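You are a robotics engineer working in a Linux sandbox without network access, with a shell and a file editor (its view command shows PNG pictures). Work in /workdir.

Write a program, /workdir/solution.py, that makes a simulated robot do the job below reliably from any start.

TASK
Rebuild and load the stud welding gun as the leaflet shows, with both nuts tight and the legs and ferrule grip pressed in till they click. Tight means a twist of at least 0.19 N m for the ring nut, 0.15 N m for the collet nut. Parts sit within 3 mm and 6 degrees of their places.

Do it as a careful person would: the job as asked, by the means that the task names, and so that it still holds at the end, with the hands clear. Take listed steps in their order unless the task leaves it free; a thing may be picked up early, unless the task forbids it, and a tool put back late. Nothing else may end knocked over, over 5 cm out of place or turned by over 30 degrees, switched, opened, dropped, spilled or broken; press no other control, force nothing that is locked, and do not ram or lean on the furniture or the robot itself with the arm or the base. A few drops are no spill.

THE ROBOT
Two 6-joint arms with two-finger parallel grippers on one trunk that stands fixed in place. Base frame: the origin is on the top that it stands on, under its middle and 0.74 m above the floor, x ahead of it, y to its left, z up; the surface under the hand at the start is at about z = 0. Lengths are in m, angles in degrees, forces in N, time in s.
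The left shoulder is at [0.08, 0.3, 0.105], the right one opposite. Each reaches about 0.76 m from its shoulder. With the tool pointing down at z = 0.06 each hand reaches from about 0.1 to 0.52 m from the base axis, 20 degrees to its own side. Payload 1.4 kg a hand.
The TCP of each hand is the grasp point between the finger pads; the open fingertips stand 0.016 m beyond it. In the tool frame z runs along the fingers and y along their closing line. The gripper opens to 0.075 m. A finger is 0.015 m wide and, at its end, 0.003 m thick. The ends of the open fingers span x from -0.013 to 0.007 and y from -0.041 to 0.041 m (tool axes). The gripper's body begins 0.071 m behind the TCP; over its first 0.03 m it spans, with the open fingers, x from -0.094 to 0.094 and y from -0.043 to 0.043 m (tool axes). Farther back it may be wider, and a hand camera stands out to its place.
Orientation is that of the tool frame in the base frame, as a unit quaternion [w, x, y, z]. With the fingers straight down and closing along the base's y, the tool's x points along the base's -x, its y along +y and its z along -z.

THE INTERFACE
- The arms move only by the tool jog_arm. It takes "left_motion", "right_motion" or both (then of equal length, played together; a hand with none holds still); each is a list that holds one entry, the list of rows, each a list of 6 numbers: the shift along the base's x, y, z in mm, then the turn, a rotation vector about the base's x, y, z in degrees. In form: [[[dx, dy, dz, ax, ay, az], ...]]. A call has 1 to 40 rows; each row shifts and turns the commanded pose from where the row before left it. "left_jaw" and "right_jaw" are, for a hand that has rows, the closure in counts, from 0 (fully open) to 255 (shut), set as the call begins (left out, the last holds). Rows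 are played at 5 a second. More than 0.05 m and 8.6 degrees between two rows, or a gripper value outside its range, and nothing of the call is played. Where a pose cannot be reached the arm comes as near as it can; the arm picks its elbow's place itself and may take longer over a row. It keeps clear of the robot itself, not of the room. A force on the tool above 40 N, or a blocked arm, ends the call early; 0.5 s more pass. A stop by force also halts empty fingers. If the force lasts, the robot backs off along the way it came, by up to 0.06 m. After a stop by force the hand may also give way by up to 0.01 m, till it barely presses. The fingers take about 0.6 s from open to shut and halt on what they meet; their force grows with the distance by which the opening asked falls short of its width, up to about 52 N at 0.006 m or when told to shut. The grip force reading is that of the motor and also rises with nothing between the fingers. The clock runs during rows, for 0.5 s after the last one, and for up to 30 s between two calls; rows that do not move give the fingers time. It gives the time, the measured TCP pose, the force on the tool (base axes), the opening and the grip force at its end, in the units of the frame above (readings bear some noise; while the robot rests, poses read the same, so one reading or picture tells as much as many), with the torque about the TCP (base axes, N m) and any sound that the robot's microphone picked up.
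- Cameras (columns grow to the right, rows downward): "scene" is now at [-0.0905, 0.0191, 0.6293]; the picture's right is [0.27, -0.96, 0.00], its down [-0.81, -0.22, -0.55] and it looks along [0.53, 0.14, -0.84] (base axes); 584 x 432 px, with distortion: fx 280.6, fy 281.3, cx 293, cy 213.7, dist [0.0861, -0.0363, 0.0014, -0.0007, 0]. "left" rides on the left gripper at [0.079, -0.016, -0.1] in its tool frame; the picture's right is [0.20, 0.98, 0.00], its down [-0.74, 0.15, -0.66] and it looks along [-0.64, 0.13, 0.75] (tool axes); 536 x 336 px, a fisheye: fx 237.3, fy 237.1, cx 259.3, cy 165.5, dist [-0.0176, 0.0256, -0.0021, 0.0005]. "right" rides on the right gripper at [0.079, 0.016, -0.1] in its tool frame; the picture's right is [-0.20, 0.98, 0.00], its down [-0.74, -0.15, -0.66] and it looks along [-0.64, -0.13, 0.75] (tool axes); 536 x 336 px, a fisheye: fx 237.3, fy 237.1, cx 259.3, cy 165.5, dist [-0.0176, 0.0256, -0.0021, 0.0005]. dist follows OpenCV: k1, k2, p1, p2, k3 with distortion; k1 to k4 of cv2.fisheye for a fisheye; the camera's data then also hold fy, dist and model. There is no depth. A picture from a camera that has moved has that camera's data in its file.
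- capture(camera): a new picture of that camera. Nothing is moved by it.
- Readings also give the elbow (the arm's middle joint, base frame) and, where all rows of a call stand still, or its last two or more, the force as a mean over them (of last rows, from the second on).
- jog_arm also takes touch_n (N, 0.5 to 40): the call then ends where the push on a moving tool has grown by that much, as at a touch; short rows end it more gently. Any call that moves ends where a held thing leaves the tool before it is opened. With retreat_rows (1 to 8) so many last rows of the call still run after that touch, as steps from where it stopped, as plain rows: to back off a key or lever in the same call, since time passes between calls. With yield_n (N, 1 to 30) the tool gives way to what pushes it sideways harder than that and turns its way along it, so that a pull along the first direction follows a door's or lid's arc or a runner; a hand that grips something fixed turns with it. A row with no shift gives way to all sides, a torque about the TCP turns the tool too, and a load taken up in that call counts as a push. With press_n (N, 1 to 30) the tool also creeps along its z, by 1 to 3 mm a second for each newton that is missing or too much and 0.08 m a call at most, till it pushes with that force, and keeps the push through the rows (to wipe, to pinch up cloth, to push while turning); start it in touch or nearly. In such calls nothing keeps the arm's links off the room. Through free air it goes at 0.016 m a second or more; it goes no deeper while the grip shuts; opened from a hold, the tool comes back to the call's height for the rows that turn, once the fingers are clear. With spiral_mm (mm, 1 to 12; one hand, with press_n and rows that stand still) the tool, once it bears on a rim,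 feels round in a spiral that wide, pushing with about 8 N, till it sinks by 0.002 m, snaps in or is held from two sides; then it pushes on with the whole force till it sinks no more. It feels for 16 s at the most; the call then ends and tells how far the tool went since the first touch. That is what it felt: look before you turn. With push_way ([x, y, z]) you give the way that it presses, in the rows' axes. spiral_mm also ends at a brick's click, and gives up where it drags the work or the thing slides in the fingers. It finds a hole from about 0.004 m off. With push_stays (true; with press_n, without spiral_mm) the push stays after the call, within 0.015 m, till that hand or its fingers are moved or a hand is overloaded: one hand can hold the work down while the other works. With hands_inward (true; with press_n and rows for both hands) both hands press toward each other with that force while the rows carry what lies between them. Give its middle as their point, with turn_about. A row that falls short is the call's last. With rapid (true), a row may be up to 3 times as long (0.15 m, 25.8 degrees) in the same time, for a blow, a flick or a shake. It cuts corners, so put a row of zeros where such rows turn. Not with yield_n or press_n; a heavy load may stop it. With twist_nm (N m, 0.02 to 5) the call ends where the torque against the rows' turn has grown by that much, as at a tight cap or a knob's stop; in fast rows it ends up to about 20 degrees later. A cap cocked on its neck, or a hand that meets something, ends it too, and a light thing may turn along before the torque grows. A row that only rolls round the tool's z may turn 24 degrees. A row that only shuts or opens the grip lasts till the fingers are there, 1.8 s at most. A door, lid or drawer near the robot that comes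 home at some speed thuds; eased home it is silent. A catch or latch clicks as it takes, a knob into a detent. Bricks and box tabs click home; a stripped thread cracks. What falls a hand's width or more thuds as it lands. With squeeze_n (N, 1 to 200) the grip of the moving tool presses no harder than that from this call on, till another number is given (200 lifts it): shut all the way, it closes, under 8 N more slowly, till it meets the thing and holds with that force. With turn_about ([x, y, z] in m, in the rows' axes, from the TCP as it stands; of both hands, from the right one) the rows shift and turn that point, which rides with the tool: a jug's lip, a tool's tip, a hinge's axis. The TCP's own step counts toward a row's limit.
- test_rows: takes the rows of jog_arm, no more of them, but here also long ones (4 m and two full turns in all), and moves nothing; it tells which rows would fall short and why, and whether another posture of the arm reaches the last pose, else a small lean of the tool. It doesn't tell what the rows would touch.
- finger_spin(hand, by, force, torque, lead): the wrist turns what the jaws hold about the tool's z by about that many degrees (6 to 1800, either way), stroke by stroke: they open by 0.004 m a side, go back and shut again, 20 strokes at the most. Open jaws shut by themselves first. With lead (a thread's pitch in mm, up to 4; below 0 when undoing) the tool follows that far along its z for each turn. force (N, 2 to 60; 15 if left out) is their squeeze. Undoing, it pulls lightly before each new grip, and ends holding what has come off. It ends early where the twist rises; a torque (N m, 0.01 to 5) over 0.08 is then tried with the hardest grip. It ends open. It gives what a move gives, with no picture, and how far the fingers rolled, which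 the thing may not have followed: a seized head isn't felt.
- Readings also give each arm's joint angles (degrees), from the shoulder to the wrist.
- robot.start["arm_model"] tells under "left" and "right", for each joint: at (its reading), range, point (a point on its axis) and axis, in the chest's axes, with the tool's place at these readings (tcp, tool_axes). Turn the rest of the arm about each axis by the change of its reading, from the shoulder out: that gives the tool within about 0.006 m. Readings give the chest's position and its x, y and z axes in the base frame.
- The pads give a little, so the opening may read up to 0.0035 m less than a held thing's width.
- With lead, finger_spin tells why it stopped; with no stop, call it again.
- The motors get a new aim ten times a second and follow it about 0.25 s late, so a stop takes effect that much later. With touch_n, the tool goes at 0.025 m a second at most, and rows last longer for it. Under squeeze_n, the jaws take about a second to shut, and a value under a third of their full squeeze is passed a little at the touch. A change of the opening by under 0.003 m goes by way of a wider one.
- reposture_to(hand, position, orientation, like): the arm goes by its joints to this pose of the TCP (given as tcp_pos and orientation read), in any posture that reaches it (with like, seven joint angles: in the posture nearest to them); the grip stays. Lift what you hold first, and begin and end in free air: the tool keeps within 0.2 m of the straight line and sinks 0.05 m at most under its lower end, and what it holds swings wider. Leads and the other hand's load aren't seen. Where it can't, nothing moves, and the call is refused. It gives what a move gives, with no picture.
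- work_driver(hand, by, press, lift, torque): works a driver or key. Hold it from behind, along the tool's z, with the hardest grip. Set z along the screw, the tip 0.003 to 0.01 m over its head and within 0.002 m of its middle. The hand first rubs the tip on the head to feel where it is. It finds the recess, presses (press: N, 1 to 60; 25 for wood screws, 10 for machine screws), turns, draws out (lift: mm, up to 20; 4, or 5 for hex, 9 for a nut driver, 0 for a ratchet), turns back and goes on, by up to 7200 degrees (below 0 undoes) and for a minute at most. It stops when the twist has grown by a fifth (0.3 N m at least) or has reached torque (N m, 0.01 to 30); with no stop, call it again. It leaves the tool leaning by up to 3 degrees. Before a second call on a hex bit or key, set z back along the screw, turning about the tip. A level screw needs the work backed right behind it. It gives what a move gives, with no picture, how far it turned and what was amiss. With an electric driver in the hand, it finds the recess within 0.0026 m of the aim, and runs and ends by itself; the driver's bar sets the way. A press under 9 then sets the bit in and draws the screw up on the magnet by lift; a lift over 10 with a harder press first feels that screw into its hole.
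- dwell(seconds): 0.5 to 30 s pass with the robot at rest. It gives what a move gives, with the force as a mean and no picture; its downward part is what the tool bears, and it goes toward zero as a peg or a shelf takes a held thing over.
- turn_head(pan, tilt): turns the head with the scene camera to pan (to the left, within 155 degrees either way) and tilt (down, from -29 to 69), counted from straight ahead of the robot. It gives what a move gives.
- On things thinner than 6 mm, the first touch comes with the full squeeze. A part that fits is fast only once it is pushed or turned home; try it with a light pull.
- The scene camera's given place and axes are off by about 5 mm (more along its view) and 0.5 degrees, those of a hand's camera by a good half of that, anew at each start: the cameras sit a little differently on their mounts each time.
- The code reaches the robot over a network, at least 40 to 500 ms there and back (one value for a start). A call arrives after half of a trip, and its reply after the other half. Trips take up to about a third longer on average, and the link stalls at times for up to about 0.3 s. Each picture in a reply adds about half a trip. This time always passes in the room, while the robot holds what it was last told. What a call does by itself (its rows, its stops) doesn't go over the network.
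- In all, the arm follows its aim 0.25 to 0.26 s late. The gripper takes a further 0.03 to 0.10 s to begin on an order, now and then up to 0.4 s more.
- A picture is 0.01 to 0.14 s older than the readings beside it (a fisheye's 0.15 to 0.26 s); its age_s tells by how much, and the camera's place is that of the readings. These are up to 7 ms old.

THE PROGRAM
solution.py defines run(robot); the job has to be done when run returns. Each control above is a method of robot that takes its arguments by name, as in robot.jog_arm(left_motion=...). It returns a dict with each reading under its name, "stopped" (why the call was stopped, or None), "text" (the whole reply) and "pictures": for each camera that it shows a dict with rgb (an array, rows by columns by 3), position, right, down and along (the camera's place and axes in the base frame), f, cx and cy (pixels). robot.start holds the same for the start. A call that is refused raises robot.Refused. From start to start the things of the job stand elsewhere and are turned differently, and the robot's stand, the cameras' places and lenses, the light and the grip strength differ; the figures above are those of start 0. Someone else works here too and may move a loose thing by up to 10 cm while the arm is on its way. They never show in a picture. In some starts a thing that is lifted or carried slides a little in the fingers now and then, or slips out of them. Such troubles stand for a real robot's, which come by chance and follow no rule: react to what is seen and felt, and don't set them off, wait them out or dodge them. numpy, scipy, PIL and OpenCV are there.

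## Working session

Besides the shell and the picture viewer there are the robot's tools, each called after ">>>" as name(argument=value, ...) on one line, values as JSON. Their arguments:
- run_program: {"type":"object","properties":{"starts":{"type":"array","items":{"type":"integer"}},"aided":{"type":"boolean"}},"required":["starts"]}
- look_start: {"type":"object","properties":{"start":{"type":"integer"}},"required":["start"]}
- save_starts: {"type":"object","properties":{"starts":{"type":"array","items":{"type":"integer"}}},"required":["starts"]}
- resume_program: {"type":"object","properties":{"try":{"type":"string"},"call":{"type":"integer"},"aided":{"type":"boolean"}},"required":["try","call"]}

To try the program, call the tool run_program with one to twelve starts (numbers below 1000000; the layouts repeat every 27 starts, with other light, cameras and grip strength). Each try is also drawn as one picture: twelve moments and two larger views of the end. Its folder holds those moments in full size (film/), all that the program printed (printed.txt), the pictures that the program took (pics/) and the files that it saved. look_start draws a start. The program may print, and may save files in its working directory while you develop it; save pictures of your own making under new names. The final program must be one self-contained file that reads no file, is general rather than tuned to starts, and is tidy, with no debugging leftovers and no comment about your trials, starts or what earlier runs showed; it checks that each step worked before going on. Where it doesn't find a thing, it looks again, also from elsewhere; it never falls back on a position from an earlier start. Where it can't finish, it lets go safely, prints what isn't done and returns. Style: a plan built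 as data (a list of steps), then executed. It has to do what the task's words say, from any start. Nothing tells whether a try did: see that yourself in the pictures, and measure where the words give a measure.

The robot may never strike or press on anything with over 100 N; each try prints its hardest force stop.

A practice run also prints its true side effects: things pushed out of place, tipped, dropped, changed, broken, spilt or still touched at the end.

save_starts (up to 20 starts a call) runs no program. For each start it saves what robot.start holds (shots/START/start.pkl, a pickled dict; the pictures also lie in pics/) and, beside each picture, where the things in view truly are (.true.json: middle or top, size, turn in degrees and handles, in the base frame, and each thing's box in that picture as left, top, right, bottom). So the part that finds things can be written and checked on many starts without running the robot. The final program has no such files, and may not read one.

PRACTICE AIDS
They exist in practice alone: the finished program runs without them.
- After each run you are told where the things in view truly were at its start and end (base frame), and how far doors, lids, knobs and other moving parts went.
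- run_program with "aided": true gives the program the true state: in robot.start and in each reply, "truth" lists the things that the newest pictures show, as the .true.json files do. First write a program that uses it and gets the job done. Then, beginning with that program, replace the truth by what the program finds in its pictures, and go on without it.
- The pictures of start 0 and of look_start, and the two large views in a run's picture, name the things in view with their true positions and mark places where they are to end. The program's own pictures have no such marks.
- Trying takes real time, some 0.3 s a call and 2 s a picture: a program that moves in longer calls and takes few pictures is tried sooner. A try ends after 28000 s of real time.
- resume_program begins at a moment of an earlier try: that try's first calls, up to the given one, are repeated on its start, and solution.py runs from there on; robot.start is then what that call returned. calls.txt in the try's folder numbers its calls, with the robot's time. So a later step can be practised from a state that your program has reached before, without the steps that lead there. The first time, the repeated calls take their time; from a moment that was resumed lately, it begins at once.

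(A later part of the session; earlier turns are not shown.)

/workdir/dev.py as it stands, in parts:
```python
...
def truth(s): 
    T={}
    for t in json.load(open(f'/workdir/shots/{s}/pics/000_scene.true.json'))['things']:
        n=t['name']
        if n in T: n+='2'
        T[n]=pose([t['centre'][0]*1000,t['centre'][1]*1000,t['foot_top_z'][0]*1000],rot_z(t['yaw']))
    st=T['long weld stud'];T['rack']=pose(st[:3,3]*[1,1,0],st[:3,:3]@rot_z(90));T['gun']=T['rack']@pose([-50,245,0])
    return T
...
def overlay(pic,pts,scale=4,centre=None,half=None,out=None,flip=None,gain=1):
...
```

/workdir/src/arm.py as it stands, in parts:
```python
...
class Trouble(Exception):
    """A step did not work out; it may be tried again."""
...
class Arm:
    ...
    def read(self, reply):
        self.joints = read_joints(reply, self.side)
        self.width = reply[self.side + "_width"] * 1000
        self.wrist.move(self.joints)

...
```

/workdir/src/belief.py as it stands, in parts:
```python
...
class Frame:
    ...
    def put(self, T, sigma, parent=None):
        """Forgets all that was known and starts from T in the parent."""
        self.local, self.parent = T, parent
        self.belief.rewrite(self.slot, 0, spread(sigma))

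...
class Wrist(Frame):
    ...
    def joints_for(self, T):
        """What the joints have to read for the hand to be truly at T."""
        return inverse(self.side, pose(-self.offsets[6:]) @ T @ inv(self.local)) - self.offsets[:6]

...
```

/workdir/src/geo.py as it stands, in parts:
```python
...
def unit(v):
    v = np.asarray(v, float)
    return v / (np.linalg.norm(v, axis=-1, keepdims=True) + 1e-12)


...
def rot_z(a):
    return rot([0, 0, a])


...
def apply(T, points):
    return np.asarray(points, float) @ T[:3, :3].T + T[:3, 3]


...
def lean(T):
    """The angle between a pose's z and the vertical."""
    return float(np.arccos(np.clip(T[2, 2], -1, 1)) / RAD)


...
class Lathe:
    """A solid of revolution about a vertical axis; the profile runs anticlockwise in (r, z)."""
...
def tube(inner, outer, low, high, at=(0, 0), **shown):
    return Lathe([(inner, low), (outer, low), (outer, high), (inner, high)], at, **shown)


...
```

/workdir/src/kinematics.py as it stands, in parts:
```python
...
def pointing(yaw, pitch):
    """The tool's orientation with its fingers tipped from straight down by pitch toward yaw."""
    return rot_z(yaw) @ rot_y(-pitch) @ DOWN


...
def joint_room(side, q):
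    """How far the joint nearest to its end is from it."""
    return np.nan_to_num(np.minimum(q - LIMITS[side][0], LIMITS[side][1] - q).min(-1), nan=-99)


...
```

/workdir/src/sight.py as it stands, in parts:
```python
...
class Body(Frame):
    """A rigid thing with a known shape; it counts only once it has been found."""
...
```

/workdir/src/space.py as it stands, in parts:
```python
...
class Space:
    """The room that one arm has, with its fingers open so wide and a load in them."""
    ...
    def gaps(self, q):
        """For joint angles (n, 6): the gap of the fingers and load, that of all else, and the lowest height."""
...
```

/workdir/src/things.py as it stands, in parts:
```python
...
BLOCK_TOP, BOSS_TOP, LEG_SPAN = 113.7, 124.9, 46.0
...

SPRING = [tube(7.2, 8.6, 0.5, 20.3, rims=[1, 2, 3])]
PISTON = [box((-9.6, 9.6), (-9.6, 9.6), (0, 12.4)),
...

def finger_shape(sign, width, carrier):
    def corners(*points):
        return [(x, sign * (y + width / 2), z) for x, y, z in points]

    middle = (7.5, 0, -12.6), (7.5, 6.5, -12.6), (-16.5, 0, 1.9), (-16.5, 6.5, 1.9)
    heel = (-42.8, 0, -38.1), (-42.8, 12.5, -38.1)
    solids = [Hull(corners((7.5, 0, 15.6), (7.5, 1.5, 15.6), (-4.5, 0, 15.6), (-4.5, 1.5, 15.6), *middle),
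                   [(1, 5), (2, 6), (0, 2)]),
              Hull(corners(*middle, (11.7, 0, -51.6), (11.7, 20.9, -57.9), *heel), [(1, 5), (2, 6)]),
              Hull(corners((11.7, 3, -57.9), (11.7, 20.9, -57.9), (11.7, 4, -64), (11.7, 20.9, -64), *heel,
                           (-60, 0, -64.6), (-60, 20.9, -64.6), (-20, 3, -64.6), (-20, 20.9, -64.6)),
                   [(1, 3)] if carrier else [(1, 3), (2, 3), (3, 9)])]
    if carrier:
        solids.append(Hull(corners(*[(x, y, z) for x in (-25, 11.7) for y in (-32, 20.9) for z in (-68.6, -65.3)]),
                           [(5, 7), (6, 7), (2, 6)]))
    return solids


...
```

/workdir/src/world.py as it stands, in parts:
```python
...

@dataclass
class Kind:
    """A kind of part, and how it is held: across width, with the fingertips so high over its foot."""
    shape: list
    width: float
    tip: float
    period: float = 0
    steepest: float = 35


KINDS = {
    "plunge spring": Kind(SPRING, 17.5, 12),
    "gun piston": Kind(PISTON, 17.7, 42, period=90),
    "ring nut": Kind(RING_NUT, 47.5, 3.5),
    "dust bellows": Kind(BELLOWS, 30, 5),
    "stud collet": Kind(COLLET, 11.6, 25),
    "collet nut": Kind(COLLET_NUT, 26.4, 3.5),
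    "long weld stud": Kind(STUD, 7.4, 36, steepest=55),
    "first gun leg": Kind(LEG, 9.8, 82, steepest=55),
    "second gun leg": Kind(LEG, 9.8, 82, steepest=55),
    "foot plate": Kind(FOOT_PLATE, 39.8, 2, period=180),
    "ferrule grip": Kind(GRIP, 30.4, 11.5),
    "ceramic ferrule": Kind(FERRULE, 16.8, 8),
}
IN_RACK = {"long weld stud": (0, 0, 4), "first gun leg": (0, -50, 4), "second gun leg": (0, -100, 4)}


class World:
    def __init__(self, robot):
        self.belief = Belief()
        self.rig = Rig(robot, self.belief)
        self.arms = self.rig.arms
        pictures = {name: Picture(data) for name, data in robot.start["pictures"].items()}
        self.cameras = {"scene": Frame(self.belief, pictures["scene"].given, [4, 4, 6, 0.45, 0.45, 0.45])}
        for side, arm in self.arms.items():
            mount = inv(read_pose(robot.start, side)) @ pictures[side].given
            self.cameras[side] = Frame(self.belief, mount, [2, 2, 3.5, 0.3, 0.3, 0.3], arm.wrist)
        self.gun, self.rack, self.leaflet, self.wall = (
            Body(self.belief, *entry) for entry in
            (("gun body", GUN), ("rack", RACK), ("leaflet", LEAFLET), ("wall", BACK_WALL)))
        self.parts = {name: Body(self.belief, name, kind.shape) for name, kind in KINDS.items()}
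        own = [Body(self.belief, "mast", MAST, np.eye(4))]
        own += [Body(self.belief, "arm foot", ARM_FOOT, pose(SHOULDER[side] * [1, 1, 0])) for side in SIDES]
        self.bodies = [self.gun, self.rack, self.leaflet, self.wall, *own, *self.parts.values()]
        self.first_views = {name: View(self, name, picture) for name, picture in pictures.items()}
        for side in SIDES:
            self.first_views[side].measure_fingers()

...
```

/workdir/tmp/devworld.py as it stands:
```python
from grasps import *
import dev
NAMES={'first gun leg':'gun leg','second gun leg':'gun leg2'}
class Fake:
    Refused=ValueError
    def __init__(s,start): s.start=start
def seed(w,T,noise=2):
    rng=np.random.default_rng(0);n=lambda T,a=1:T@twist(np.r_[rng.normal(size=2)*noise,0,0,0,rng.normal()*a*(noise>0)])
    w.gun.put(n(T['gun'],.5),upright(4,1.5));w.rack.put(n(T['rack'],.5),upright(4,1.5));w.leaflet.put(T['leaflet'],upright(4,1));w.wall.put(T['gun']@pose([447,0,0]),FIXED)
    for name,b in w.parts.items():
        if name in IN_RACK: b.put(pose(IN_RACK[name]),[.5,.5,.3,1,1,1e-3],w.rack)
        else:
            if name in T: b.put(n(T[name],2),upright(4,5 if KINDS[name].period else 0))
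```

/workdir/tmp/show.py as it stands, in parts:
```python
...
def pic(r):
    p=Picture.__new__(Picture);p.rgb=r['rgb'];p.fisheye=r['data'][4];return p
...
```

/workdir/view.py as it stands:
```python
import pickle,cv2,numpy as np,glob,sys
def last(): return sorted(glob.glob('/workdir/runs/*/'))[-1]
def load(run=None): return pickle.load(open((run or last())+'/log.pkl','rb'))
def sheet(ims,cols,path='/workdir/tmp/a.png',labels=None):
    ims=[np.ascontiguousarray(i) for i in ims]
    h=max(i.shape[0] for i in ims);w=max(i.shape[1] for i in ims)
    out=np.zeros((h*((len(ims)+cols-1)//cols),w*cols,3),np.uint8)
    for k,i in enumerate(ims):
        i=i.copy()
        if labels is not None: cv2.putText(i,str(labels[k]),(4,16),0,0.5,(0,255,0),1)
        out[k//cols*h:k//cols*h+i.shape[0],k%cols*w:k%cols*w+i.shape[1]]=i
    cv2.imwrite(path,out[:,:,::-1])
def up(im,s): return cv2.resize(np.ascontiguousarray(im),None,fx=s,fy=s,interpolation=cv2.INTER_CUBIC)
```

```bash
cd /workdir; cat > tmp/t.py <<'E'
from dev import *
L=load(glob.glob('/workdir/runs/021*')[0])
for i,r in enumerate(L):
    s=[(t['centre'],t['tilt']) for t in r['truth'] if 'weld stud' in t['name']]
    print(i,r['call'],r['tag'],s,r['joints']['right'].round(0),' '.join('%s:%.2f'%(f[0].split()[-1][:6],f[1]) for f in r['fits']))
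E
./py tmp/t.py; ./py tmp/show.py 021 12 13 14 15 16 17 18 19 25 -w
```

```text
0 506  [([0.136, 0.534, 0.004], 90)] [ 65.  33. -46. -29. -20. -27.] finger:0.55 body:0.75
1 508 second gun leg [([0.136, 0.534, 0.004], 90)] [  9.  -6.  11. -36.   2.   2.] finger:0.61 rack:0.68 body:0.73 leg:0.61
2 510 second gun leg [([0.136, 0.534, 0.004], 90)] [  9.  -7.  17. -41.   3.   2.] finger:0.60 rack:0.73 body:0.76 leg:0.62
3 513 second gun leg [([0.136, 0.534, 0.004], 90)] [  9.  -6.  25. -49.   3.   2.] finger:0.60 rack:0.77 body:0.72 leg:0.73
4 518 second gun leg [([0.136, 0.534, 0.004], 90)] [  9.  -6.  18. -41.   3.   2.] finger:0.55 rack:0.77 body:0.75 leg:0.57
5 520 second gun leg [([0.136, 0.534, 0.004], 90)] [ 53.  31. -51. -10.   7.  10.] finger:0.54 body:0.71 leg:0.74
6 525 second gun leg [([0.136, 0.534, 0.004], 90)] [ 53.  28. -43. -15.   7.  10.] finger:0.53 body:0.70 leg:0.69
7 530 second gun leg [([0.136, 0.534, 0.004], 90)] [ 53.  28. -43. -15.   7.  10.] finger:0.54 body:0.69 leg:0.70
8 532 second gun leg [([0.136, 0.534, 0.004], 90)] [ 53.  27. -38. -19.   7.  10.] finger:0.54 body:0.66 leg:0.69
9 534 second gun leg [([0.136, 0.534, 0.004], 90)] [ 53.  26. -36. -20.   7.  10.] finger:0.54 body:0.66 leg:0.69
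10 536 second gun leg [([0.136, 0.534, 0.004], 90)] [ 53.  25. -33. -22.   7.  10.] finger:0.55 body:0.66 leg:0.68
11 538 second gun leg [([0.136, 0.534, 0.004], 90)] [ 53.  24. -31. -23.   7.  10.] finger:0.53 body:0.67 leg:0.69
12 540 second gun leg [([0.136, 0.534, 0.004], 90)] [ 53.  24. -30. -24.   7.  10.] finger:0.53 body:0.68 leg:0.68
13 546 second gun leg [([0.136, 0.534, 0.004], 90)] [ 53.  27. -41. -17.   7.  10.] finger:0.57 body:0.70
14 548 foot plate [([0.136, 0.534, 0.004], 90)] [ 66.  -1.  33. -36. -32. -94.] finger:0.46 body:0.66 rack:0.66 plate:0.69
15 550 foot plate [([0.136, 0.534, 0.004], 90)] [ 66.   1.  35. -39. -34. -94.] finger:0.49 body:0.61 rack:0.66 plate:0.64
16 552 foot plate [([0.136, 0.534, 0.004], 90)] [ 66.   3.  36. -41. -34. -94.] finger:0.49 body:0.58 rack:0.69 plate:0.62
17 559 foot plate [([0.136, 0.534, 0.004], 90)] [ 66.   1.  33. -36. -34. -94.] finger:0.52 body:0.63 rack:0.67 plate:0.60
18 561 foot plate [([0.136, 0.534, 0.004], 90)] [ 55.  35. -64. -11.  10.  13.] finger:0.55 body:0.77 plate:0.40
19 566 foot plate [([0.136, 0.534, 0.004], 90)] [ 55.  34. -58. -14.  11.  12.] finger:0.56 body:0.72 plate:0.40
20 571 foot plate [([0.136, 0.534, 0.004], 90)] [ 55.  34. -58. -14.  10.  12.] finger:0.56 body:0.74 plate:0.39
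21 573 foot plate [([0.136, 0.534, 0.004], 90)] [ 55.  31. -48. -20.  11.  12.] finger:0.56 body:0.71 plate:0.41
22 575 foot plate [([0.136, 0.534, 0.004], 90)] [ 54.  30. -46. -22.  11.  12.] finger:0.56 body:0.73 plate:0.42
23 577 foot plate [([0.136, 0.534, 0.004], 90)] [ 54.  29. -44. -23.  11.  12.] finger:0.56 body:0.72 plate:0.41
24 579 foot plate [([0.136, 0.534, 0.004], 90)] [ 54.  28. -41. -25.  11.  12.] finger:0.56 body:0.71 plate:0.38
25 581 foot plate [([0.136, 0.534, 0.004], 90)] [ 54.  27. -39. -27.  11.  13.] finger:0.57 body:0.72 plate:0.33
26 583 foot plate [([0.136, 0.534, 0.004], 90)] [ 54.  26. -37. -28.  11.  13.] finger:0.57 body:0.70 plate:0.28
27 585 foot plate [([0.136, 0.534, 0.004], 90)] [ 54.  26. -36. -29.  12.  13.] finger:0.58 body:0.72 plate:0.25
28 589 foot plate [([0.136, 0.534, 0.004], 90)] [ 54.  30. -50. -20.  12.  13.] finger:0.55 body:0.75
```

View /workdir/tmp/a.png

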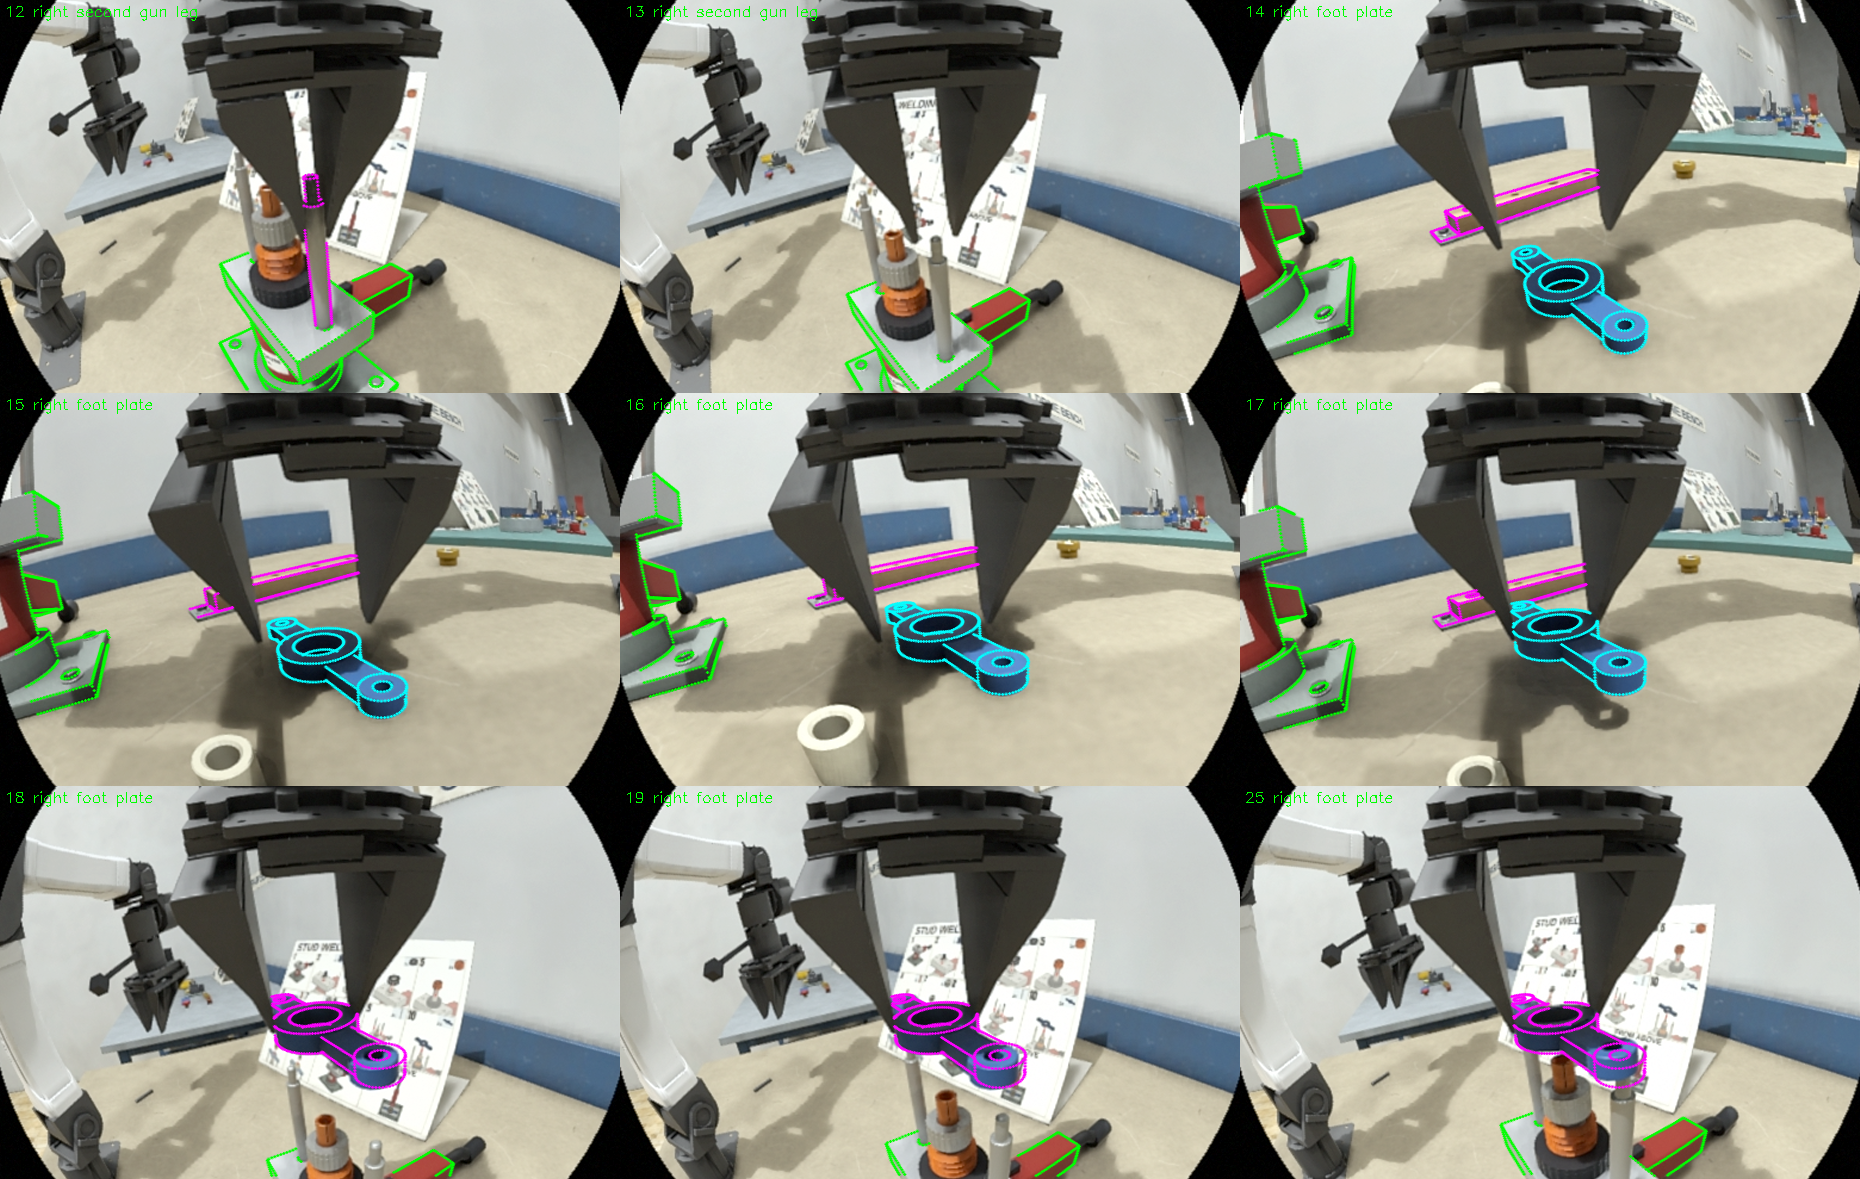

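```bash
cd /workdir; cat ba.py models.py | cut -c1-260; cat > tmp/t.py <<'E'
from show import *
ims=[];labs=[]
for run,names in (('018',('bellows','collet','nut')),('020',('stud','leg')),('021',('leg','plate'))):
    L=load(glob.glob('/workdir/runs/%s*'%run)[0])
    for n in names:
        c=[(i,f) for i,r in enumerate(L) for f in r['fits'] if f[0].split()[-1]==n]
        for i,f in (c[3],c[5]) if n!='leg' or run=='020' else (c[3],):
            ims.append(overlay(pic(L[i]),[],centre=f[2].mean(0),half=max(np.ptp(f[2],axis=0).max()/2+8,36),out=380,gain=1.4));labs.append('%s %d %s'%(run,i,n))
sheet(ims,5,'/workdir/tmp/a.png',labels=labs)
E
./py tmp/t.py
```

```text
from dev import *
from kin import qR
import scipy.sparse as sp, scipy.sparse.linalg as spl
def adj(T):
    R,p=T[:3,:3],T[:3,3];K=np.array([[0,-p[2],p[1]],[p[2],0,-p[0]],[-p[1],p[0],0]])
    return np.block([[R,K@R*RAD],[np.zeros((3,3)),R]])
class Var:
    def __init__(s,T,sig): s.T0=T.copy();s.T=T.copy();s.sig=np.array(sig,float)
def ba(views,D,free,spreads,sig=3,spacing=2.5,verbose=True):
    """views: dict(pic,cam=Var,items=[(build(D),Var obj)],occl=[(shape,Tcam)])"""
    D0=dict(D);vs={}
    for v in views:
        for x in [v['cam']]+[o for _,o in v['items']]: vs.setdefault(id(x),(len(vs),x))
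    n=len(vs)*6+len(free);K=len(vs)*6
    for s in spreads:
        H=np.zeros((n,n));b=np.zeros(n);cache={};q=[]
        def shp(f,k=None):
            if (f,k) not in cache:
                if k is None: cache[f,k]=f(D)
                else:
                    class Rec(dict):
                        def __getitem__(t,key): used.add(key);return dict.__getitem__(t,key)
                    used=set();E=Rec(D);dict.__setitem__(E,k,D[k]+0.01);sh=f(E);cache[f,k]=sh if k in used else None
            return cache[f,k]
        for v in views:
            pic=v['pic'];C=inv(v['cam'].T);bodies=[(shp(f),C@o.T) for f,o in v['items']];v['out']=[];v['q']=[]
            for i,(f,ov) in enumerate(v['items']):
                T=C@ov.T;o=Outline(pic,shp(f),T,bodies[:i]+bodies[i+1:]+v.get('occl',[]),spacing)
                if len(o)<5: v['q'].append(0);continue
                u,nn=o.project(T);J=o.jacobian(T,u,nn);r,w=o.match(u,nn,s);v['out'].append(u);v['q'].append(w.mean());W=w/(s*s)/4
                cols=list(vs[id(ov)][0]*6+np.arange(6))+list(vs[id(v['cam'])][0]*6+np.arange(6));Js=[J,-J@adj(inv(T))]
                cnt=np.bincount(o.all_curves,minlength=len([c for x in shp(f) for c in x.curves(inv(T)[:3,3])]))
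                for j,k in enumerate(free):
                    sh=shp(f,k)
                    if sh is None: continue
                    p=edge_points(sh,inv(T)[:3,3],0,cnt)[0][o.kept];Js.append((((pic.project(apply(T,p))-u)*nn).sum(1)*100)[:,None]);cols.append(K+j)
                J=np.hstack(Js);H[np.ix_(cols,cols)]+=J.T@(J*W[:,None]);b[cols]+=J.T@(W*r);q.append(w.mean())
        for i,x in vs.values():
            sl=np.arange(6)+6*i;H[sl,sl]+=1/x.sig**2;b[sl]-=untwist(inv(x.T0)@x.T)/x.sig**2
        for j,k in enumerate(free): H[K+j,K+j]+=1/sig**2;b[K+j]-=(D[k]-D0[k])/sig**2
        d=np.linalg.solve(H,b)
        for i,x in vs.values(): x.T=x.T@twist(d[6*i:6*i+6])
        for j,k in enumerate(free): D[k]+=d[K+j]
    S=np.sqrt(np.diag(np.linalg.inv(H)))
    if verbose: print('q %.3f'%np.mean(q),', '.join('%s=%.2f(%.2f)'%(k,D[k],S[K+j]) for j,k in enumerate(free)))
FIX=[1e-3]*6
def tool(l,side): return pose(np.array(l[side+'_tcp_pos'])*1000,qR(l[side+'_orientation']))
from ba import *
import copy
def finger(s,w,carrier):
    def at(*pts): return [(x,s*(y+w/2),z) for x,y,z in pts]
    solids=[Hull(at((7.5,0,15.6),(7.5,1.5,15.6),(-4.5,0,15.6),(-4.5,1.5,15.6),(7.5,0,-12.6),(7.5,6.5,-12.6),(-16.5,0,1.9),(-16.5,6.5,1.9)),[(1,5),(2,6),(0,2)]),
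      Hull(at((7.5,0,-12.6),(7.5,6.5,-12.6),(-16.5,0,1.9),(-16.5,6.5,1.9),(11.7,0,-51.6),(11.7,20.9,-57.9),(-42.8,0,-38.1),(-42.8,12.5,-38.1)),[(1,5),(2,6)]),
      Hull(at((11.7,3,-57.9),(11.7,20.9,-57.9),(11.7,4,-64),(11.7,20.9,-64),(-42.8,0,-38.1),(-42.8,12.5,-38.1),(-60,0,-64.6),(-60,20.9,-64.6),(-20,3,-64.6),(-20,20.9,-64.6)),[(1,3)] if carrier else [(1,3),(2,3),(3,9)])]
    if carrier: solids.append(Hull(at(*[(x,y,z) for x in(-25,11.7) for y in(-32,20.9) for z in(-68.6,-65.3)]),[(5,7),(6,7),(2,6)]))
    return solids
def hand(side,w):
    s=1 if side=='left' else -1
    return finger(s,w,True)+finger(-s,w,False)+[box((-94,8),(-43,43),(-130,-69),[])]
D=dict(bx=27,by=60,bz=113,bz0=88,hy=46,hr=4.8,br=17.5,bh=124,sq=11.5,px=56,py=73,ph=6,sx=43,sy=61,sr=4.5,sh=11,cr=38,ch=22,rr=29,hw=14,hx=135,hz0=25,hz1=56,hz2=45,hz3=74,bd=86,
 rw=15,rl=95,rh=22,rpw=16,rpl=112,rph=3,rhr=6,
 spr=9,spi=6.3,sph=21.5,pq=10,pqh=8,pr=8.7,pi=6.6,pt=9,pth=40,ptop=58,
 blr=14.8,bli=9.6,blt=12,blh=21,blk=17.5,bl0=2.5,cor=6,coi=4.3,coh=38,cnr=13.2,cni=6.8,cnh=16,rnr=24,rni=10,rnh=16,
 fr=8.2,fi=4.6,fh=16,gr=15,gi=8.8,gh=20,gk=11,gs=11.5,gd=12,gb=5,
 fpr=20,fpi=12.3,fph=11,fa=7,fah=8,fer=9,fei=3.5,fy=46,feh=8,lr=5,lp=3,lh=106,ll=118,str=4,stl=50)
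def gun(g):
    q=g['sq'];c=[(q,q),(-q,q),(-q,-q),(q,-q)];bz=g['bz'];bh=g['bh']
    return [box((-g['bx'],g['bx']),(-g['by'],g['by']),(g['bz0'],bz)),tube(0,g['br'],bz,bh),
      Mark(*[('ring',(0,s*g['hy'],bz),g['hr']) for s in(1,-1)],*[('line',(*c[i],bh),(*c[i-1],bh)) for i in range(4)]),
      box((-g['px'],g['px']),(-g['py'],g['py']),(0,g['ph'])),tube(0,g['cr'],g['ph'],g['ch']),tube(0,g['rr'],g['ch'],g['bz0'],rims=[1]),
      *[tube(0,g['sr'],g['ph'],g['sh'],(a*g['sx'],b*g['sy']),rims=[2],sides=[]) for a in(1,-1) for b in (1,-1)],
      Hull([(x,y,z) for y in(-g['hw'],g['hw']) for x,z in((20,g['hz2']),(20,g['hz3']),(g['hx'],g['hz0']),(g['hx'],g['hz1']))],[(0,2),(1,3),(2,3),(4,6),(5,7),(6,7),(3,7),(2,6)])]
def rack(g): return [box((-g['rw'],g['rw']),(-25-g['rl'],-25+g['rl']),(g['rph'],g['rh'])),box((-g['rpw'],g['rpw']),(-25-g['rpl'],-25+g['rpl']),(0,g['rph']),[(1,3),(5,7),(1,5),(3,7)]),Mark(('ring',(0,50,g['rh']),g['rhr']))]
S={'gun':gun,'rack':rack,
'plunge spring':lambda g:[tube(g['spi'],g['spr'],0.5,g['sph'],rims=[1,2,3])],
'gun piston':lambda g:[box((-g['pq'],g['pq']),(-g['pq'],g['pq']),(0,g['pqh'])),Lathe([(0,g['pqh']),(g['pr'],g['pqh']),(g['pr'],g['pth']),(g['pt'],g['pth']),(g['pt'],g['ptop']),(g['pi'],g['ptop']),(g['pi'],30),(0,30)],rims=[1,3,4,5])],
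'dust bellows':lambda g:[Lathe([(g['bli'],0),(g['blt'],0),(g['blr'],g['bl0']),(g['blr'],g['blk']),(g['blt'],g['blh']),(g['bli'],g['blh'])],rims=[0,2,3,5])],
'stud collet':lambda g:[tube(g['coi'],g['cor'],0,g['coh'])],
'collet nut':lambda g:[tube(g['cni'],g['cnr'],0,g['cnh'],rims=[1,2,3])],
'ring nut':lambda g:[tube(g['rni'],g['rnr'],0,g['rnh'],rims=[1,2,3])],
'ceramic ferrule':lambda g:[tube(g['fi'],g['fr'],0,g['fh'])],
'ferrule grip':lambda g:[Lathe([(g['gb'],0),(g['gs'],0),(g['gs'],g['gk']),(g['gr'],g['gk']),(g['gr'],g['gh']),(g['gi'],g['gh']),(g['gi'],g['gd']),(g['gb'],g['gd'])],rims=[0,1,3,4,5,7])],
'foot plate':lambda g:[tube(g['fpi'],g['fpr'],0,g['fph']),*[tube(g['fei'],g['fer'],0,g['feh'],(s*g['fy'],0)) for s in(1,-1)],*[box(sorted((s*17,s*41)),(-g['fa'],g['fa']),(0,g['fah']),[(0,4),(1,5),(2,6),(3,7)]) for s in (1,-1)]],
'gun leg':lambda g:[Lathe([(0,0),(g['lr'],0),(g['lr'],g['lh']),(g['lp'],g['lh']),(g['lp'],g['ll']),(0,g['ll'])],rims=[1,2,4])],
'long weld stud':lambda g:[tube(0,g['str'],0,g['stl'])]}
S['gun leg2']=S['gun leg']
def joined(pic,items,C,occl,far=420):
    bodies=[(sh,C@T) for sh,T in items];P=[];Tn=[];o=None
    for i,(sh,T) in enumerate(items):
        if norm((C@T)[:3,3])>far: continue
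        o=Outline(pic,sh,C@T,bodies[:i]+bodies[i+1:]+occl,3);P.append(apply(T,o.points));Tn.append(o.tangents@T[:3,:3].T)
    if o is None: return []
    o.points,o.tangents=np.concatenate(P),np.concatenate(Tn);return o
def fit_mount(pic,l,side):
    M=inv(tool(l,side))@pic.given;T=inv(M);sh=hand(side,l[side+'_width']*1000)
    cov=adj(M)@np.diag([4,4,12,.1,.1,.1])@adj(M).T
    d,q=Outline(pic,sh,T).search(T,cov);c=Var(M,[2,2,3.5,.3,.3,.3]);c.T=inv(T@twist(d))
    ba([dict(pic=pic,cam=c,items=[(lambda g:sh,Var(np.eye(4),FIX))])],{},[],[1.5,1,1,.8,.8],verbose=False);return c.T
```

View /workdir/tmp/a.png

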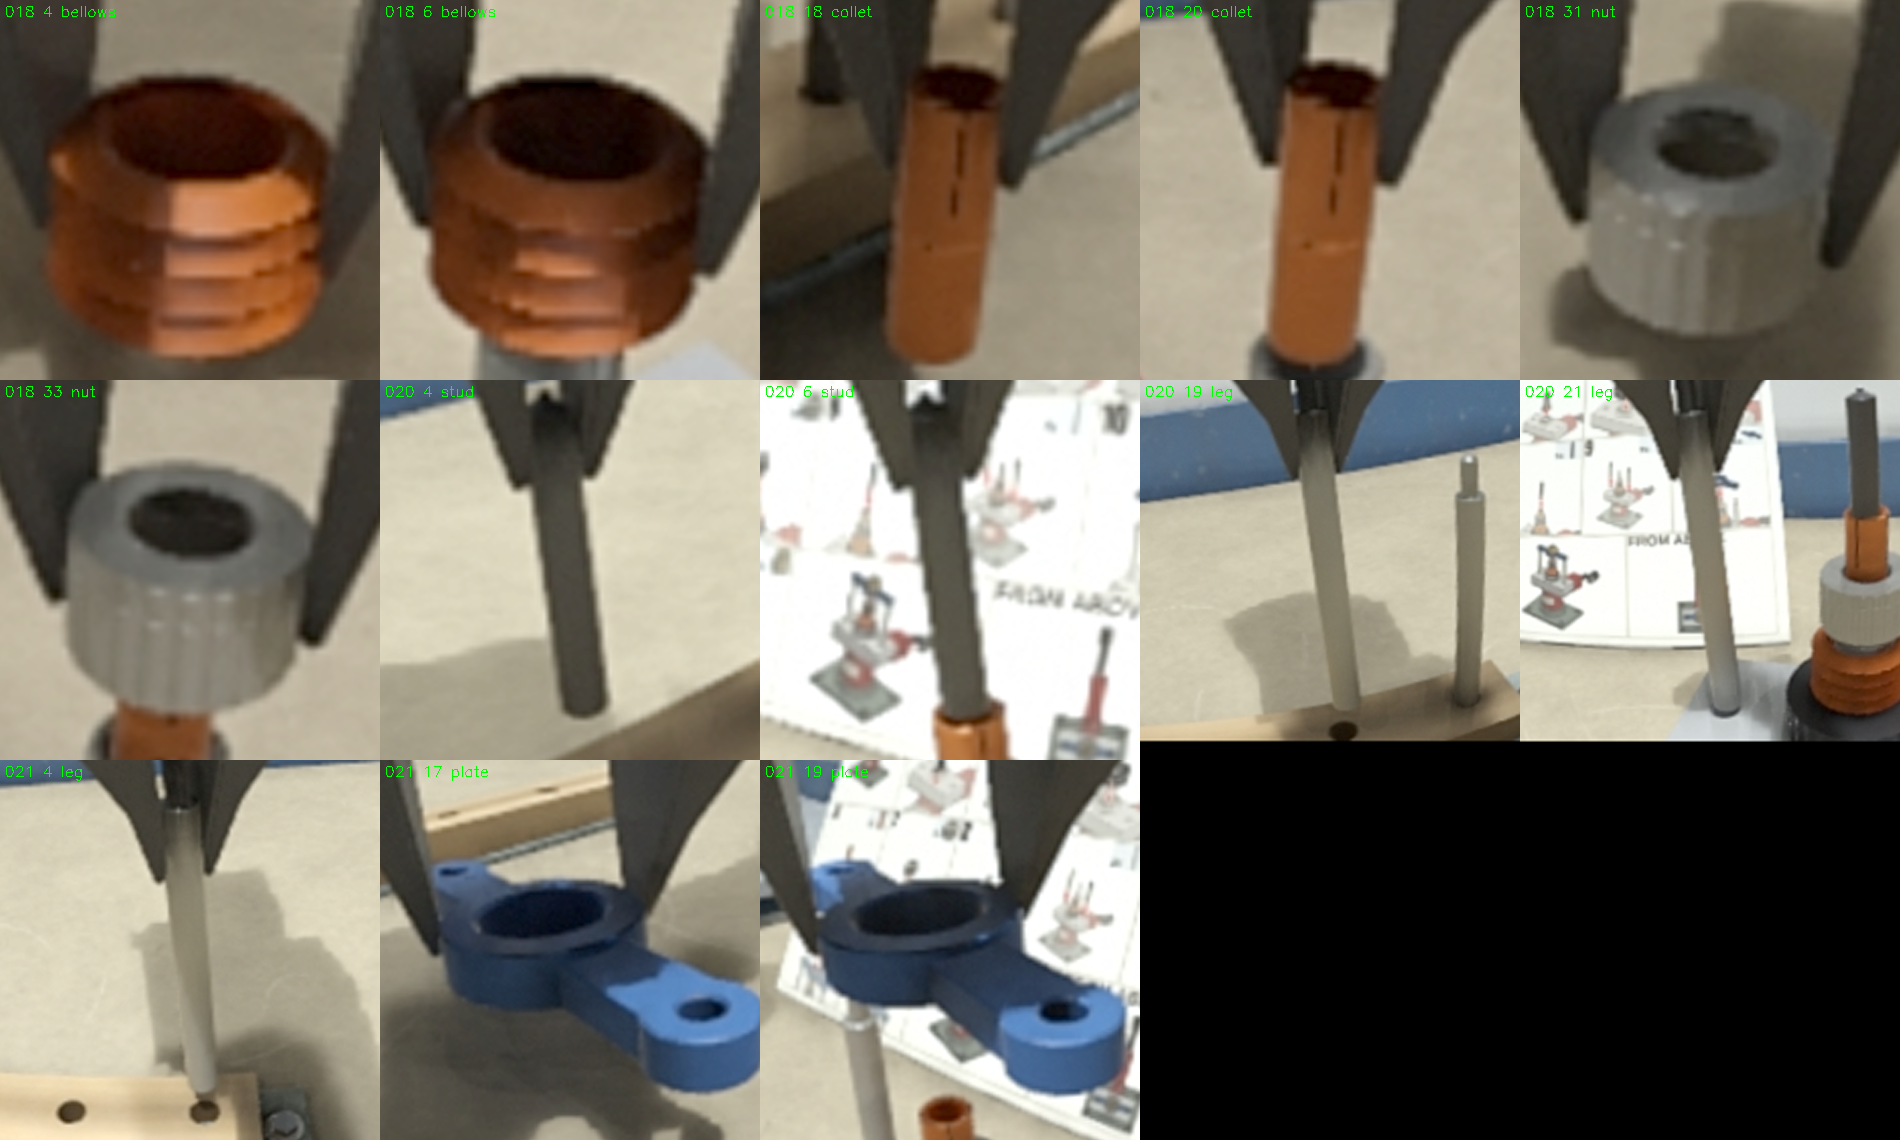

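```bash
cd /workdir; python3 - <<'E'
import re
s=open('src/things.py').read()
a=s.index('SPRING = [');b=s.index('def finger_shape')
s=s[:a]+'''SPRING = [tube(7.2, 8.6, 0.9, 20.9, rims=[1, 2, 3])]
PISTON = [box((-9.6, 9.6), (-9.6, 9.6), (0.4, 12.8)),
          Lathe([(0, 12.8), (8.85, 12.8), (8.85, 41), (8.85, 57.6), (6.55, 57.6), (6.55, 42), (0, 42)],
                rims=[1, 2, 3, 4])]
RING_NUT = [tube(9.65, 23.55, 0.5, 15.5, rims=[1, 2, 3])]
BELLOWS = [Lathe([(9.6, 0.9), (12.3, 0.9), (15.3, 2.4), (15.3, 18.1), (12.3, 20), (9.6, 20)], rims=[0, 2, 3, 5])]
COLLET = [tube(4.0, 5.7, 0.7, 37)]
COLLET_NUT = [tube(6.3, 13.2, 0.5, 15.6, rims=[1, 2, 3])]
STUD = [tube(0, 3.6, 0.8, 48)]
LEG = [Lathe([(0, 1), (4.9, 1), (4.9, 103.6), (2.95, 103.6), (2.95, 116), (0, 116)], rims=[1, 2, 4])]
FOOT_PLATE = [tube(12.2, 19.9, 0.7, 10.1),
              *[tube(3.5, 8.9, 0.7, 8.2, (x, 0)) for x in (-LEG_SPAN, LEG_SPAN)],
              *[box(x, (-7.5, 7.5), (0.7, 8), [(0, 4), (1, 5), (2, 6), (3, 7)]) for x in ((-41, -17), (17, 41))]]
GRIP = [Lathe([(5.6, 0.6), (11.75, 0.6), (11.75, 11), (15.2, 11), (15.2, 19.3), (9, 19.3), (9, 10.8), (5.6, 10.8)],
              rims=[0, 1, 3, 4, 5, 7])]
FERRULE = [tube(4.4, 8.45, 0.6, 15.4)]


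'''+s[b:]
open('src/things.py','w').write(s)

s=open('src/world.py').read()
a=s.index('@dataclass');b=s.index('class World')
s=s[:a]+'''@dataclass
class Kind:
    """A kind of part. It is held across width, with the fingertips at one of tips over its foot."""
    shape: list
    height: float
    width: float
    tips: tuple
    squeeze: float = 45
    period: float = 0


KINDS = {
    "plunge spring": Kind(SPRING, 22, 17.3, (12,), 25),
    "gun piston": Kind(PISTON, 58, 17.6, (36,), period=90),
    "ring nut": Kind(RING_NUT, 16, 47, (3,)),
    "dust bellows": Kind(BELLOWS, 21, 29.5, (5,), 25),
    "stud collet": Kind(COLLET, 38, 11.4, (21,), 35),
    "collet nut": Kind(COLLET_NUT, 16, 26, (3,)),
    "long weld stud": Kind(STUD, 50, 7.2, (26,)),
    "first gun leg": Kind(LEG, 118, 9.6, (62, 84)),
    "second gun leg": Kind(LEG, 118, 9.6, (62, 84)),
    "foot plate": Kind(FOOT_PLATE, 11, 39.3, (1.8,), period=180),
    "ferrule grip": Kind(GRIP, 20, 30, (12.3,)),
    "ceramic ferrule": Kind(FERRULE, 16, 16.6, (7.5,), 20),
}
IN_RACK = {"long weld stud": (0, 0, 4), "first gun leg": (0, -50, 4), "second gun leg": (0, -100, 4)}


class Part(Body):
    def __init__(self, belief, name):
        self.kind = KINDS[name]
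        super().__init__(belief, name, self.kind.shape)


'''+s[b:]
s=s.replace('{name: Body(self.belief, name, kind.shape) for name, kind in KINDS.items()}','{name: Part(self.belief, name) for name in KINDS}')
open('src/world.py','w').write(s)
E
cat > src/grasps.py <<'E'
from world import *

# ---------------------------------------------------------------- choosing how to hold a part

APPROACH = 22


def holding(tip, yaw, pitch):
    """The tool's pose in the frame of a part whose foot lies tip below the fingertips."""
    R = pointing(yaw, pitch)
    on_axis = R @ (1 + 2.5 * np.clip(pitch / 22, -1, 1), 0, 15.6 - max(pitch - 30, 0) * 0.12)
    lowest = min((R @ (x, 0, 15.6))[2] for x in (-4.5, 7.5))
    return pose((-on_axis[0], -on_axis[1], tip - lowest), R)


def grasps_of(kind):
    """The poses of the tool in a part's frame that may hold it, and what each costs."""
    yaws = {0: [0], 90: np.arange(0, 90, 15), 180: np.arange(-30, 31, 10)}[kind.period]
    found = [(holding(tip, yaw, pitch), 4 * i + (yaw / 25) ** 2 * (kind.period == 180))
             for i, tip in enumerate(kind.tips) for yaw in yaws for pitch in range(0, 61, 5)]
    return tuple(np.array(column) for column in zip(*found))


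def spins(kind, T):
    """The poses that are the same as T for a part of this kind."""
    return np.array([T @ pose(R=rot_z(a)) for a in np.arange(0, 360, kind.period or 10)])


def posture_costs(space, tools, rise):
    """What it costs to have the hand anywhere from each tool pose to rise above it."""
    side = space.arm.side
    columns = tools.reshape(-1, 1, 4, 4).repeat(4, 1)
    columns[..., 2, 3] += np.linspace(0, rise, 4)
    q = space.arm.wrist.joints_for(columns)
    across, along = columns[:, 0, :3, 1], columns[:, 0, :3, 2]
    ahead = np.cross(across, UP)
    pitch = np.arctan2((along * ahead).sum(1), -along[:, 2]) / RAD
    yaw = np.arccos((unit(ahead) * unit((columns[:, 0, :3, 3] - SHOULDER[side]) * [1, 1, 0])).sum(1).clip(-1, 1)) / RAD
    stretch = np.nan_to_num(-q[..., 2].min(1) - 35).clip(0)
    costs = ((pitch - 10) / 20) ** 2 + (yaw / 45) ** 2 + (across[:, 2] / 0.15) ** 2 + (stretch / 8) ** 2
    costs[(joint_room(side, q).min(1) < 2) | (stretch > 31) | (costs > 40)] = np.inf
    reached = np.flatnonzero(np.isfinite(costs))
    for start in range(0, len(reached), 60):
        i = reached[start:start + 60]
        fine, rest, lowest = (gap.reshape(-1, 4).min(1) for gap in space.gaps(q[i].reshape(-1, 6)))
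        clear = (fine > 0.5) & (rest > 5) & (lowest > 0)
        costs[i] += np.where(clear, 20 / (fine + 2).clip(1) + 120 / (rest + 2).clip(1), np.inf)
    return costs.reshape(tools.shape[:-2])


@dataclass
class Place:
    """A pose of a part in a frame (None is the table), and the straight way down to it."""
    frame: Body
    local: np.ndarray
    rise: float

    @property
    def pose(self):
        return self.local if self.frame is None else self.frame.pose @ self.local


def hold_costs(world, part, arm, place, grasps, opening):
    """For each grasp the cost of holding the part at the place, and the best of its equal poses there."""
    space = Space(world, arm, part.kind.width + opening, ignore=[part], alone=True)
    poses = spins(part.kind, place.pose)
    costs = posture_costs(space, poses[:, None] @ grasps, place.rise)
    return costs.min(0), poses[costs.argmin(0)]


@dataclass
class Move:
    """One carry of a part: with which arm, from which pose of the tool, and where to."""
    cost: float
    arm: Arm
    tool: np.ndarray
    place: Place


def headroom(part, tool):
    """How far the fingertips have to rise from a grasp to be over the part."""
    top = apply(part.pose, np.concatenate([solid.corners for solid in part.shape]))[:, 2].max()
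    return top - apply(tool, (1.5, 0, 15.6))[2] + 3


def next_move(world, part, seat, stops):
    """The first move of the best route to the seat: straight there, or by way of one of the stops."""
    grasps, base = grasps_of(part.kind)

    def options(place, opening):
        return {arm: hold_costs(world, part, arm, place, grasps, opening) for arm in world.arms.values()}

    def carry(here, there, place):
        moves = []
        for arm, (costs, poses) in here.items():
            total = costs + there[arm][0] + base
            best = int(total.argmin())
            moves.append(Move(total[best], arm, poses[best] @ grasps[best], place))
        return min(moves, key=lambda move: move.cost)

    rise = headroom(part, part.pose @ grasps[0]) + APPROACH
    start, end = options(Place(None, part.pose, rise), 12), options(seat, 7)
    best = carry(start, end, seat)
    for stop in stops() if best.cost > 32 else ():
        between_moves = options(stop, 12)
        move = carry(start, between_moves, stop)
        move.cost += carry(between_moves, end, seat).cost + 8
        best = min(best, move, key=lambda move: move.cost)
    if not np.isfinite(best.cost):
        raise Trouble(f"no arm can bring the {part.name} to its place")
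    return best
E
cat > tmp/reach.py <<'E'
from devworld import *
import time
SEATS=[('plunge spring',(0,0,114),125),('gun piston',(0,0,112),125),('ring nut',(0,0,120),170),('dust bellows',(0,0,131),170),('stud collet',(0,0,154),170),('collet nut',(0,0,161),192),('long weld stud',(0,0,173),192),('first gun leg',(0,46,90),114),('second gun leg',(0,-46,90),114),('foot plate',(0,0,194),223),('ferrule grip',(0,0,194),223),('ceramic ferrule',(0,0,208),223)]
for s in range(27):
    w=World(Fake(dev.start(s)));T=dev.truth(s);seed(w,T,0);out=[];t=time.time()
    for n,at,entry in SEATS:
        b=w.parts[n];seat=Place(w.gun,pose(at,rot_z(90)),entry-at[2]+10)
        try:
            m=next_move(w,b,seat,lambda:[]);out.append('%s%2d/%2d'%(m.arm.side[0].upper(),m.cost,round(lean(inv(pose(R=DOWN))@m.tool))) if b.found else '   ?  ')
        except Trouble: out.append(' NONE ')
        b.put(seat.local if 'spring' not in n else pose((0,0,90)),FIXED,w.gun)
    print('%2d'%s,T['gun'][:2,3].round(),' '.join(out),'%.1f'%(time.time()-t))
E
./py tmp/reach.py
```

```text
 0 [280. 150.] L10/10 L 5/15 L 6/10 L13/20 L10/20 L 9/20 L11/30 L 9/35 R 7/30 L18/25 L11/25 L10/25 3.1
 1 [330.   0.] L 9/15 L 4/20 R 9/20 L13/20 L10/25 R 8/25 R13/30 R13/35 R 7/25 L 8/30 R18/40 R11/30 2.9
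 2 [330.   0.] R10/15 L12/25 L 9/20 R17/35 L18/35 R17/40 R13/30 R13/35 R 7/25 L 9/30 R10/30 R12/30 3.5
 3 [375. 191.] L16/20 L 6/30 L 7/15 L12/20 L 8/20 L 6/20 L12/30 L11/25 L 9/25 L18/25 L17/40 L11/25 2.8
 4 [375. 191.] L16/10 L 4/25 L 7/15 L12/15 L 7/20 L 7/20 L12/30 L11/25 L 9/25 L16/30 L13/30 L10/25 2.9
 5 [375. 191.] L15/10 L 6/25 L13/15 L14/15 L 8/20 L 6/20 L12/30 L11/25 L 9/25 L16/40 L13/30 L10/25 2.7
 6 [330. 100.] L11/10 L 4/15 L 7/15 L14/15 L 8/20 L 9/20 L11/35 L12/45 R 7/30 R23/40 L11/25 R16/40 2.9
 7 [330. 100.] L10/10 L 4/15 L 9/15 L15/15 L 7/20 L 7/20 L11/35 L12/45 R 7/30 L12/30 R18/40 L13/35 2.9
 8 [330.  50.] R18/40 L 4/20 L 7/15 L17/30 R 8/30 L 7/20 L12/40 R15/40 R 7/25 R12/35 R14/35 R14/35 2.9
 9 [280. 150.] L11/15 L13/35 L12/10 L12/15 R16/40 L 7/20 L11/30 L 9/35 R 7/30 L15/25 L12/25 L12/30 3.0
10 [330. 100.] L15/15 L 8/15 R12/35 L12/15 L 7/20 L12/20 L11/35 L12/45 R 7/30 L17/40 R18/45 L10/30 3.0
11 [280. 100.] L10/10 L 5/15 L11/10 L14/15 L11/25 L 6/20 L11/30 L11/45 R 7/25 R16/40 L11/25 L10/25 3.2
12 [330. 150.] L10/10 L 4/15 L 7/15 L11/15 L13/20 L 8/20 L11/30 L10/40 R 8/35 R21/45 L13/25 L19/30 2.7
13 [330. 150.] L13/10 L 3/15 L 8/15 L12/15 L 7/20 L 9/20 L11/30 L10/40 R 8/35 L13/25 L11/25 L13/25 2.9
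14 [330. 100.] L10/10 L 7/20 L 9/15 L12/15 L 8/25 L 7/20 L11/35 L12/45 R 7/30 L13/35 R16/40 L10/25 2.7
15 [280. 150.] L17/10  NONE  L 6/10 L12/15 L 8/20 L 6/20 L11/30 L 9/35 R 7/30 R19/45 L18/25 L10/25 2.8
16 [ 280. -150.] R12/30 R 6/15 R 9/10 R18/10 R17/35 R 9/20 R12/35 R10/15 R 7/25 R12/30 R11/25 L20/45 2.8
17 [330.   0.] R10/15 L 4/20 L 7/20 L12/20 R 8/25 L14/25 R13/30 R13/35 R 7/25 R 9/30 R11/30 R11/30 2.8
18 [330. 100.] L 9/10 L 7/20 L13/30 L12/15 L 7/20 L 6/20 L11/35 L12/45 R 7/30 R23/40 L12/30 R15/40 3.0
19 [330. 100.] R15/30 L 5/15 L 7/15 L18/15 R10/35 L 6/20 L11/35 L13/45 R 7/30 L 9/30 L10/30 R16/40 2.7
20 [330. 100.]  NONE  R20/40 L 8/15 L15/15 L 8/20 L 7/20 L11/35 L12/45 R 7/30 R14/40 L18/45 L16/25 2.5
21 [233.  21.] L13/10 L 9/25 L 9/15 L16/15 R 8/20 L16/35 L11/35 R10/25 R 8/25 R15/35 L10/25 R18/30 3.1
22 [330. 100.] L11/10 L 3/15 L11/30 L14/15 R10/35 L 7/20 L11/35 L12/45 R 7/30 L13/30 L10/25 L10/30 2.6
23 [330. 100.] L12/10 L 4/20 L10/15 L12/15 L14/40 L 7/20 L11/35 L12/45 R 7/30 L14/25 L18/35 L19/30 2.7
24 [280. 100.] L10/10 L 4/15 L 9/15 L16/15 L13/40 L16/40 L11/30 L11/45 R 7/25 R18/40 L10/25 R15/35 2.9
25 [280.  50.] L13/10 L 9/25 L18/35 L13/25 R 9/25 L 7/20 L11/35 L14/50 R 7/20 R13/30 R14/30 R21/30 3.0
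26 [280.  50.] R14/15 L 9/25 L 7/15 R17/30 R21/35 R 8/25 L11/35 L14/50 R 7/20 R 9/30 L10/30 R12/30 3.1
```

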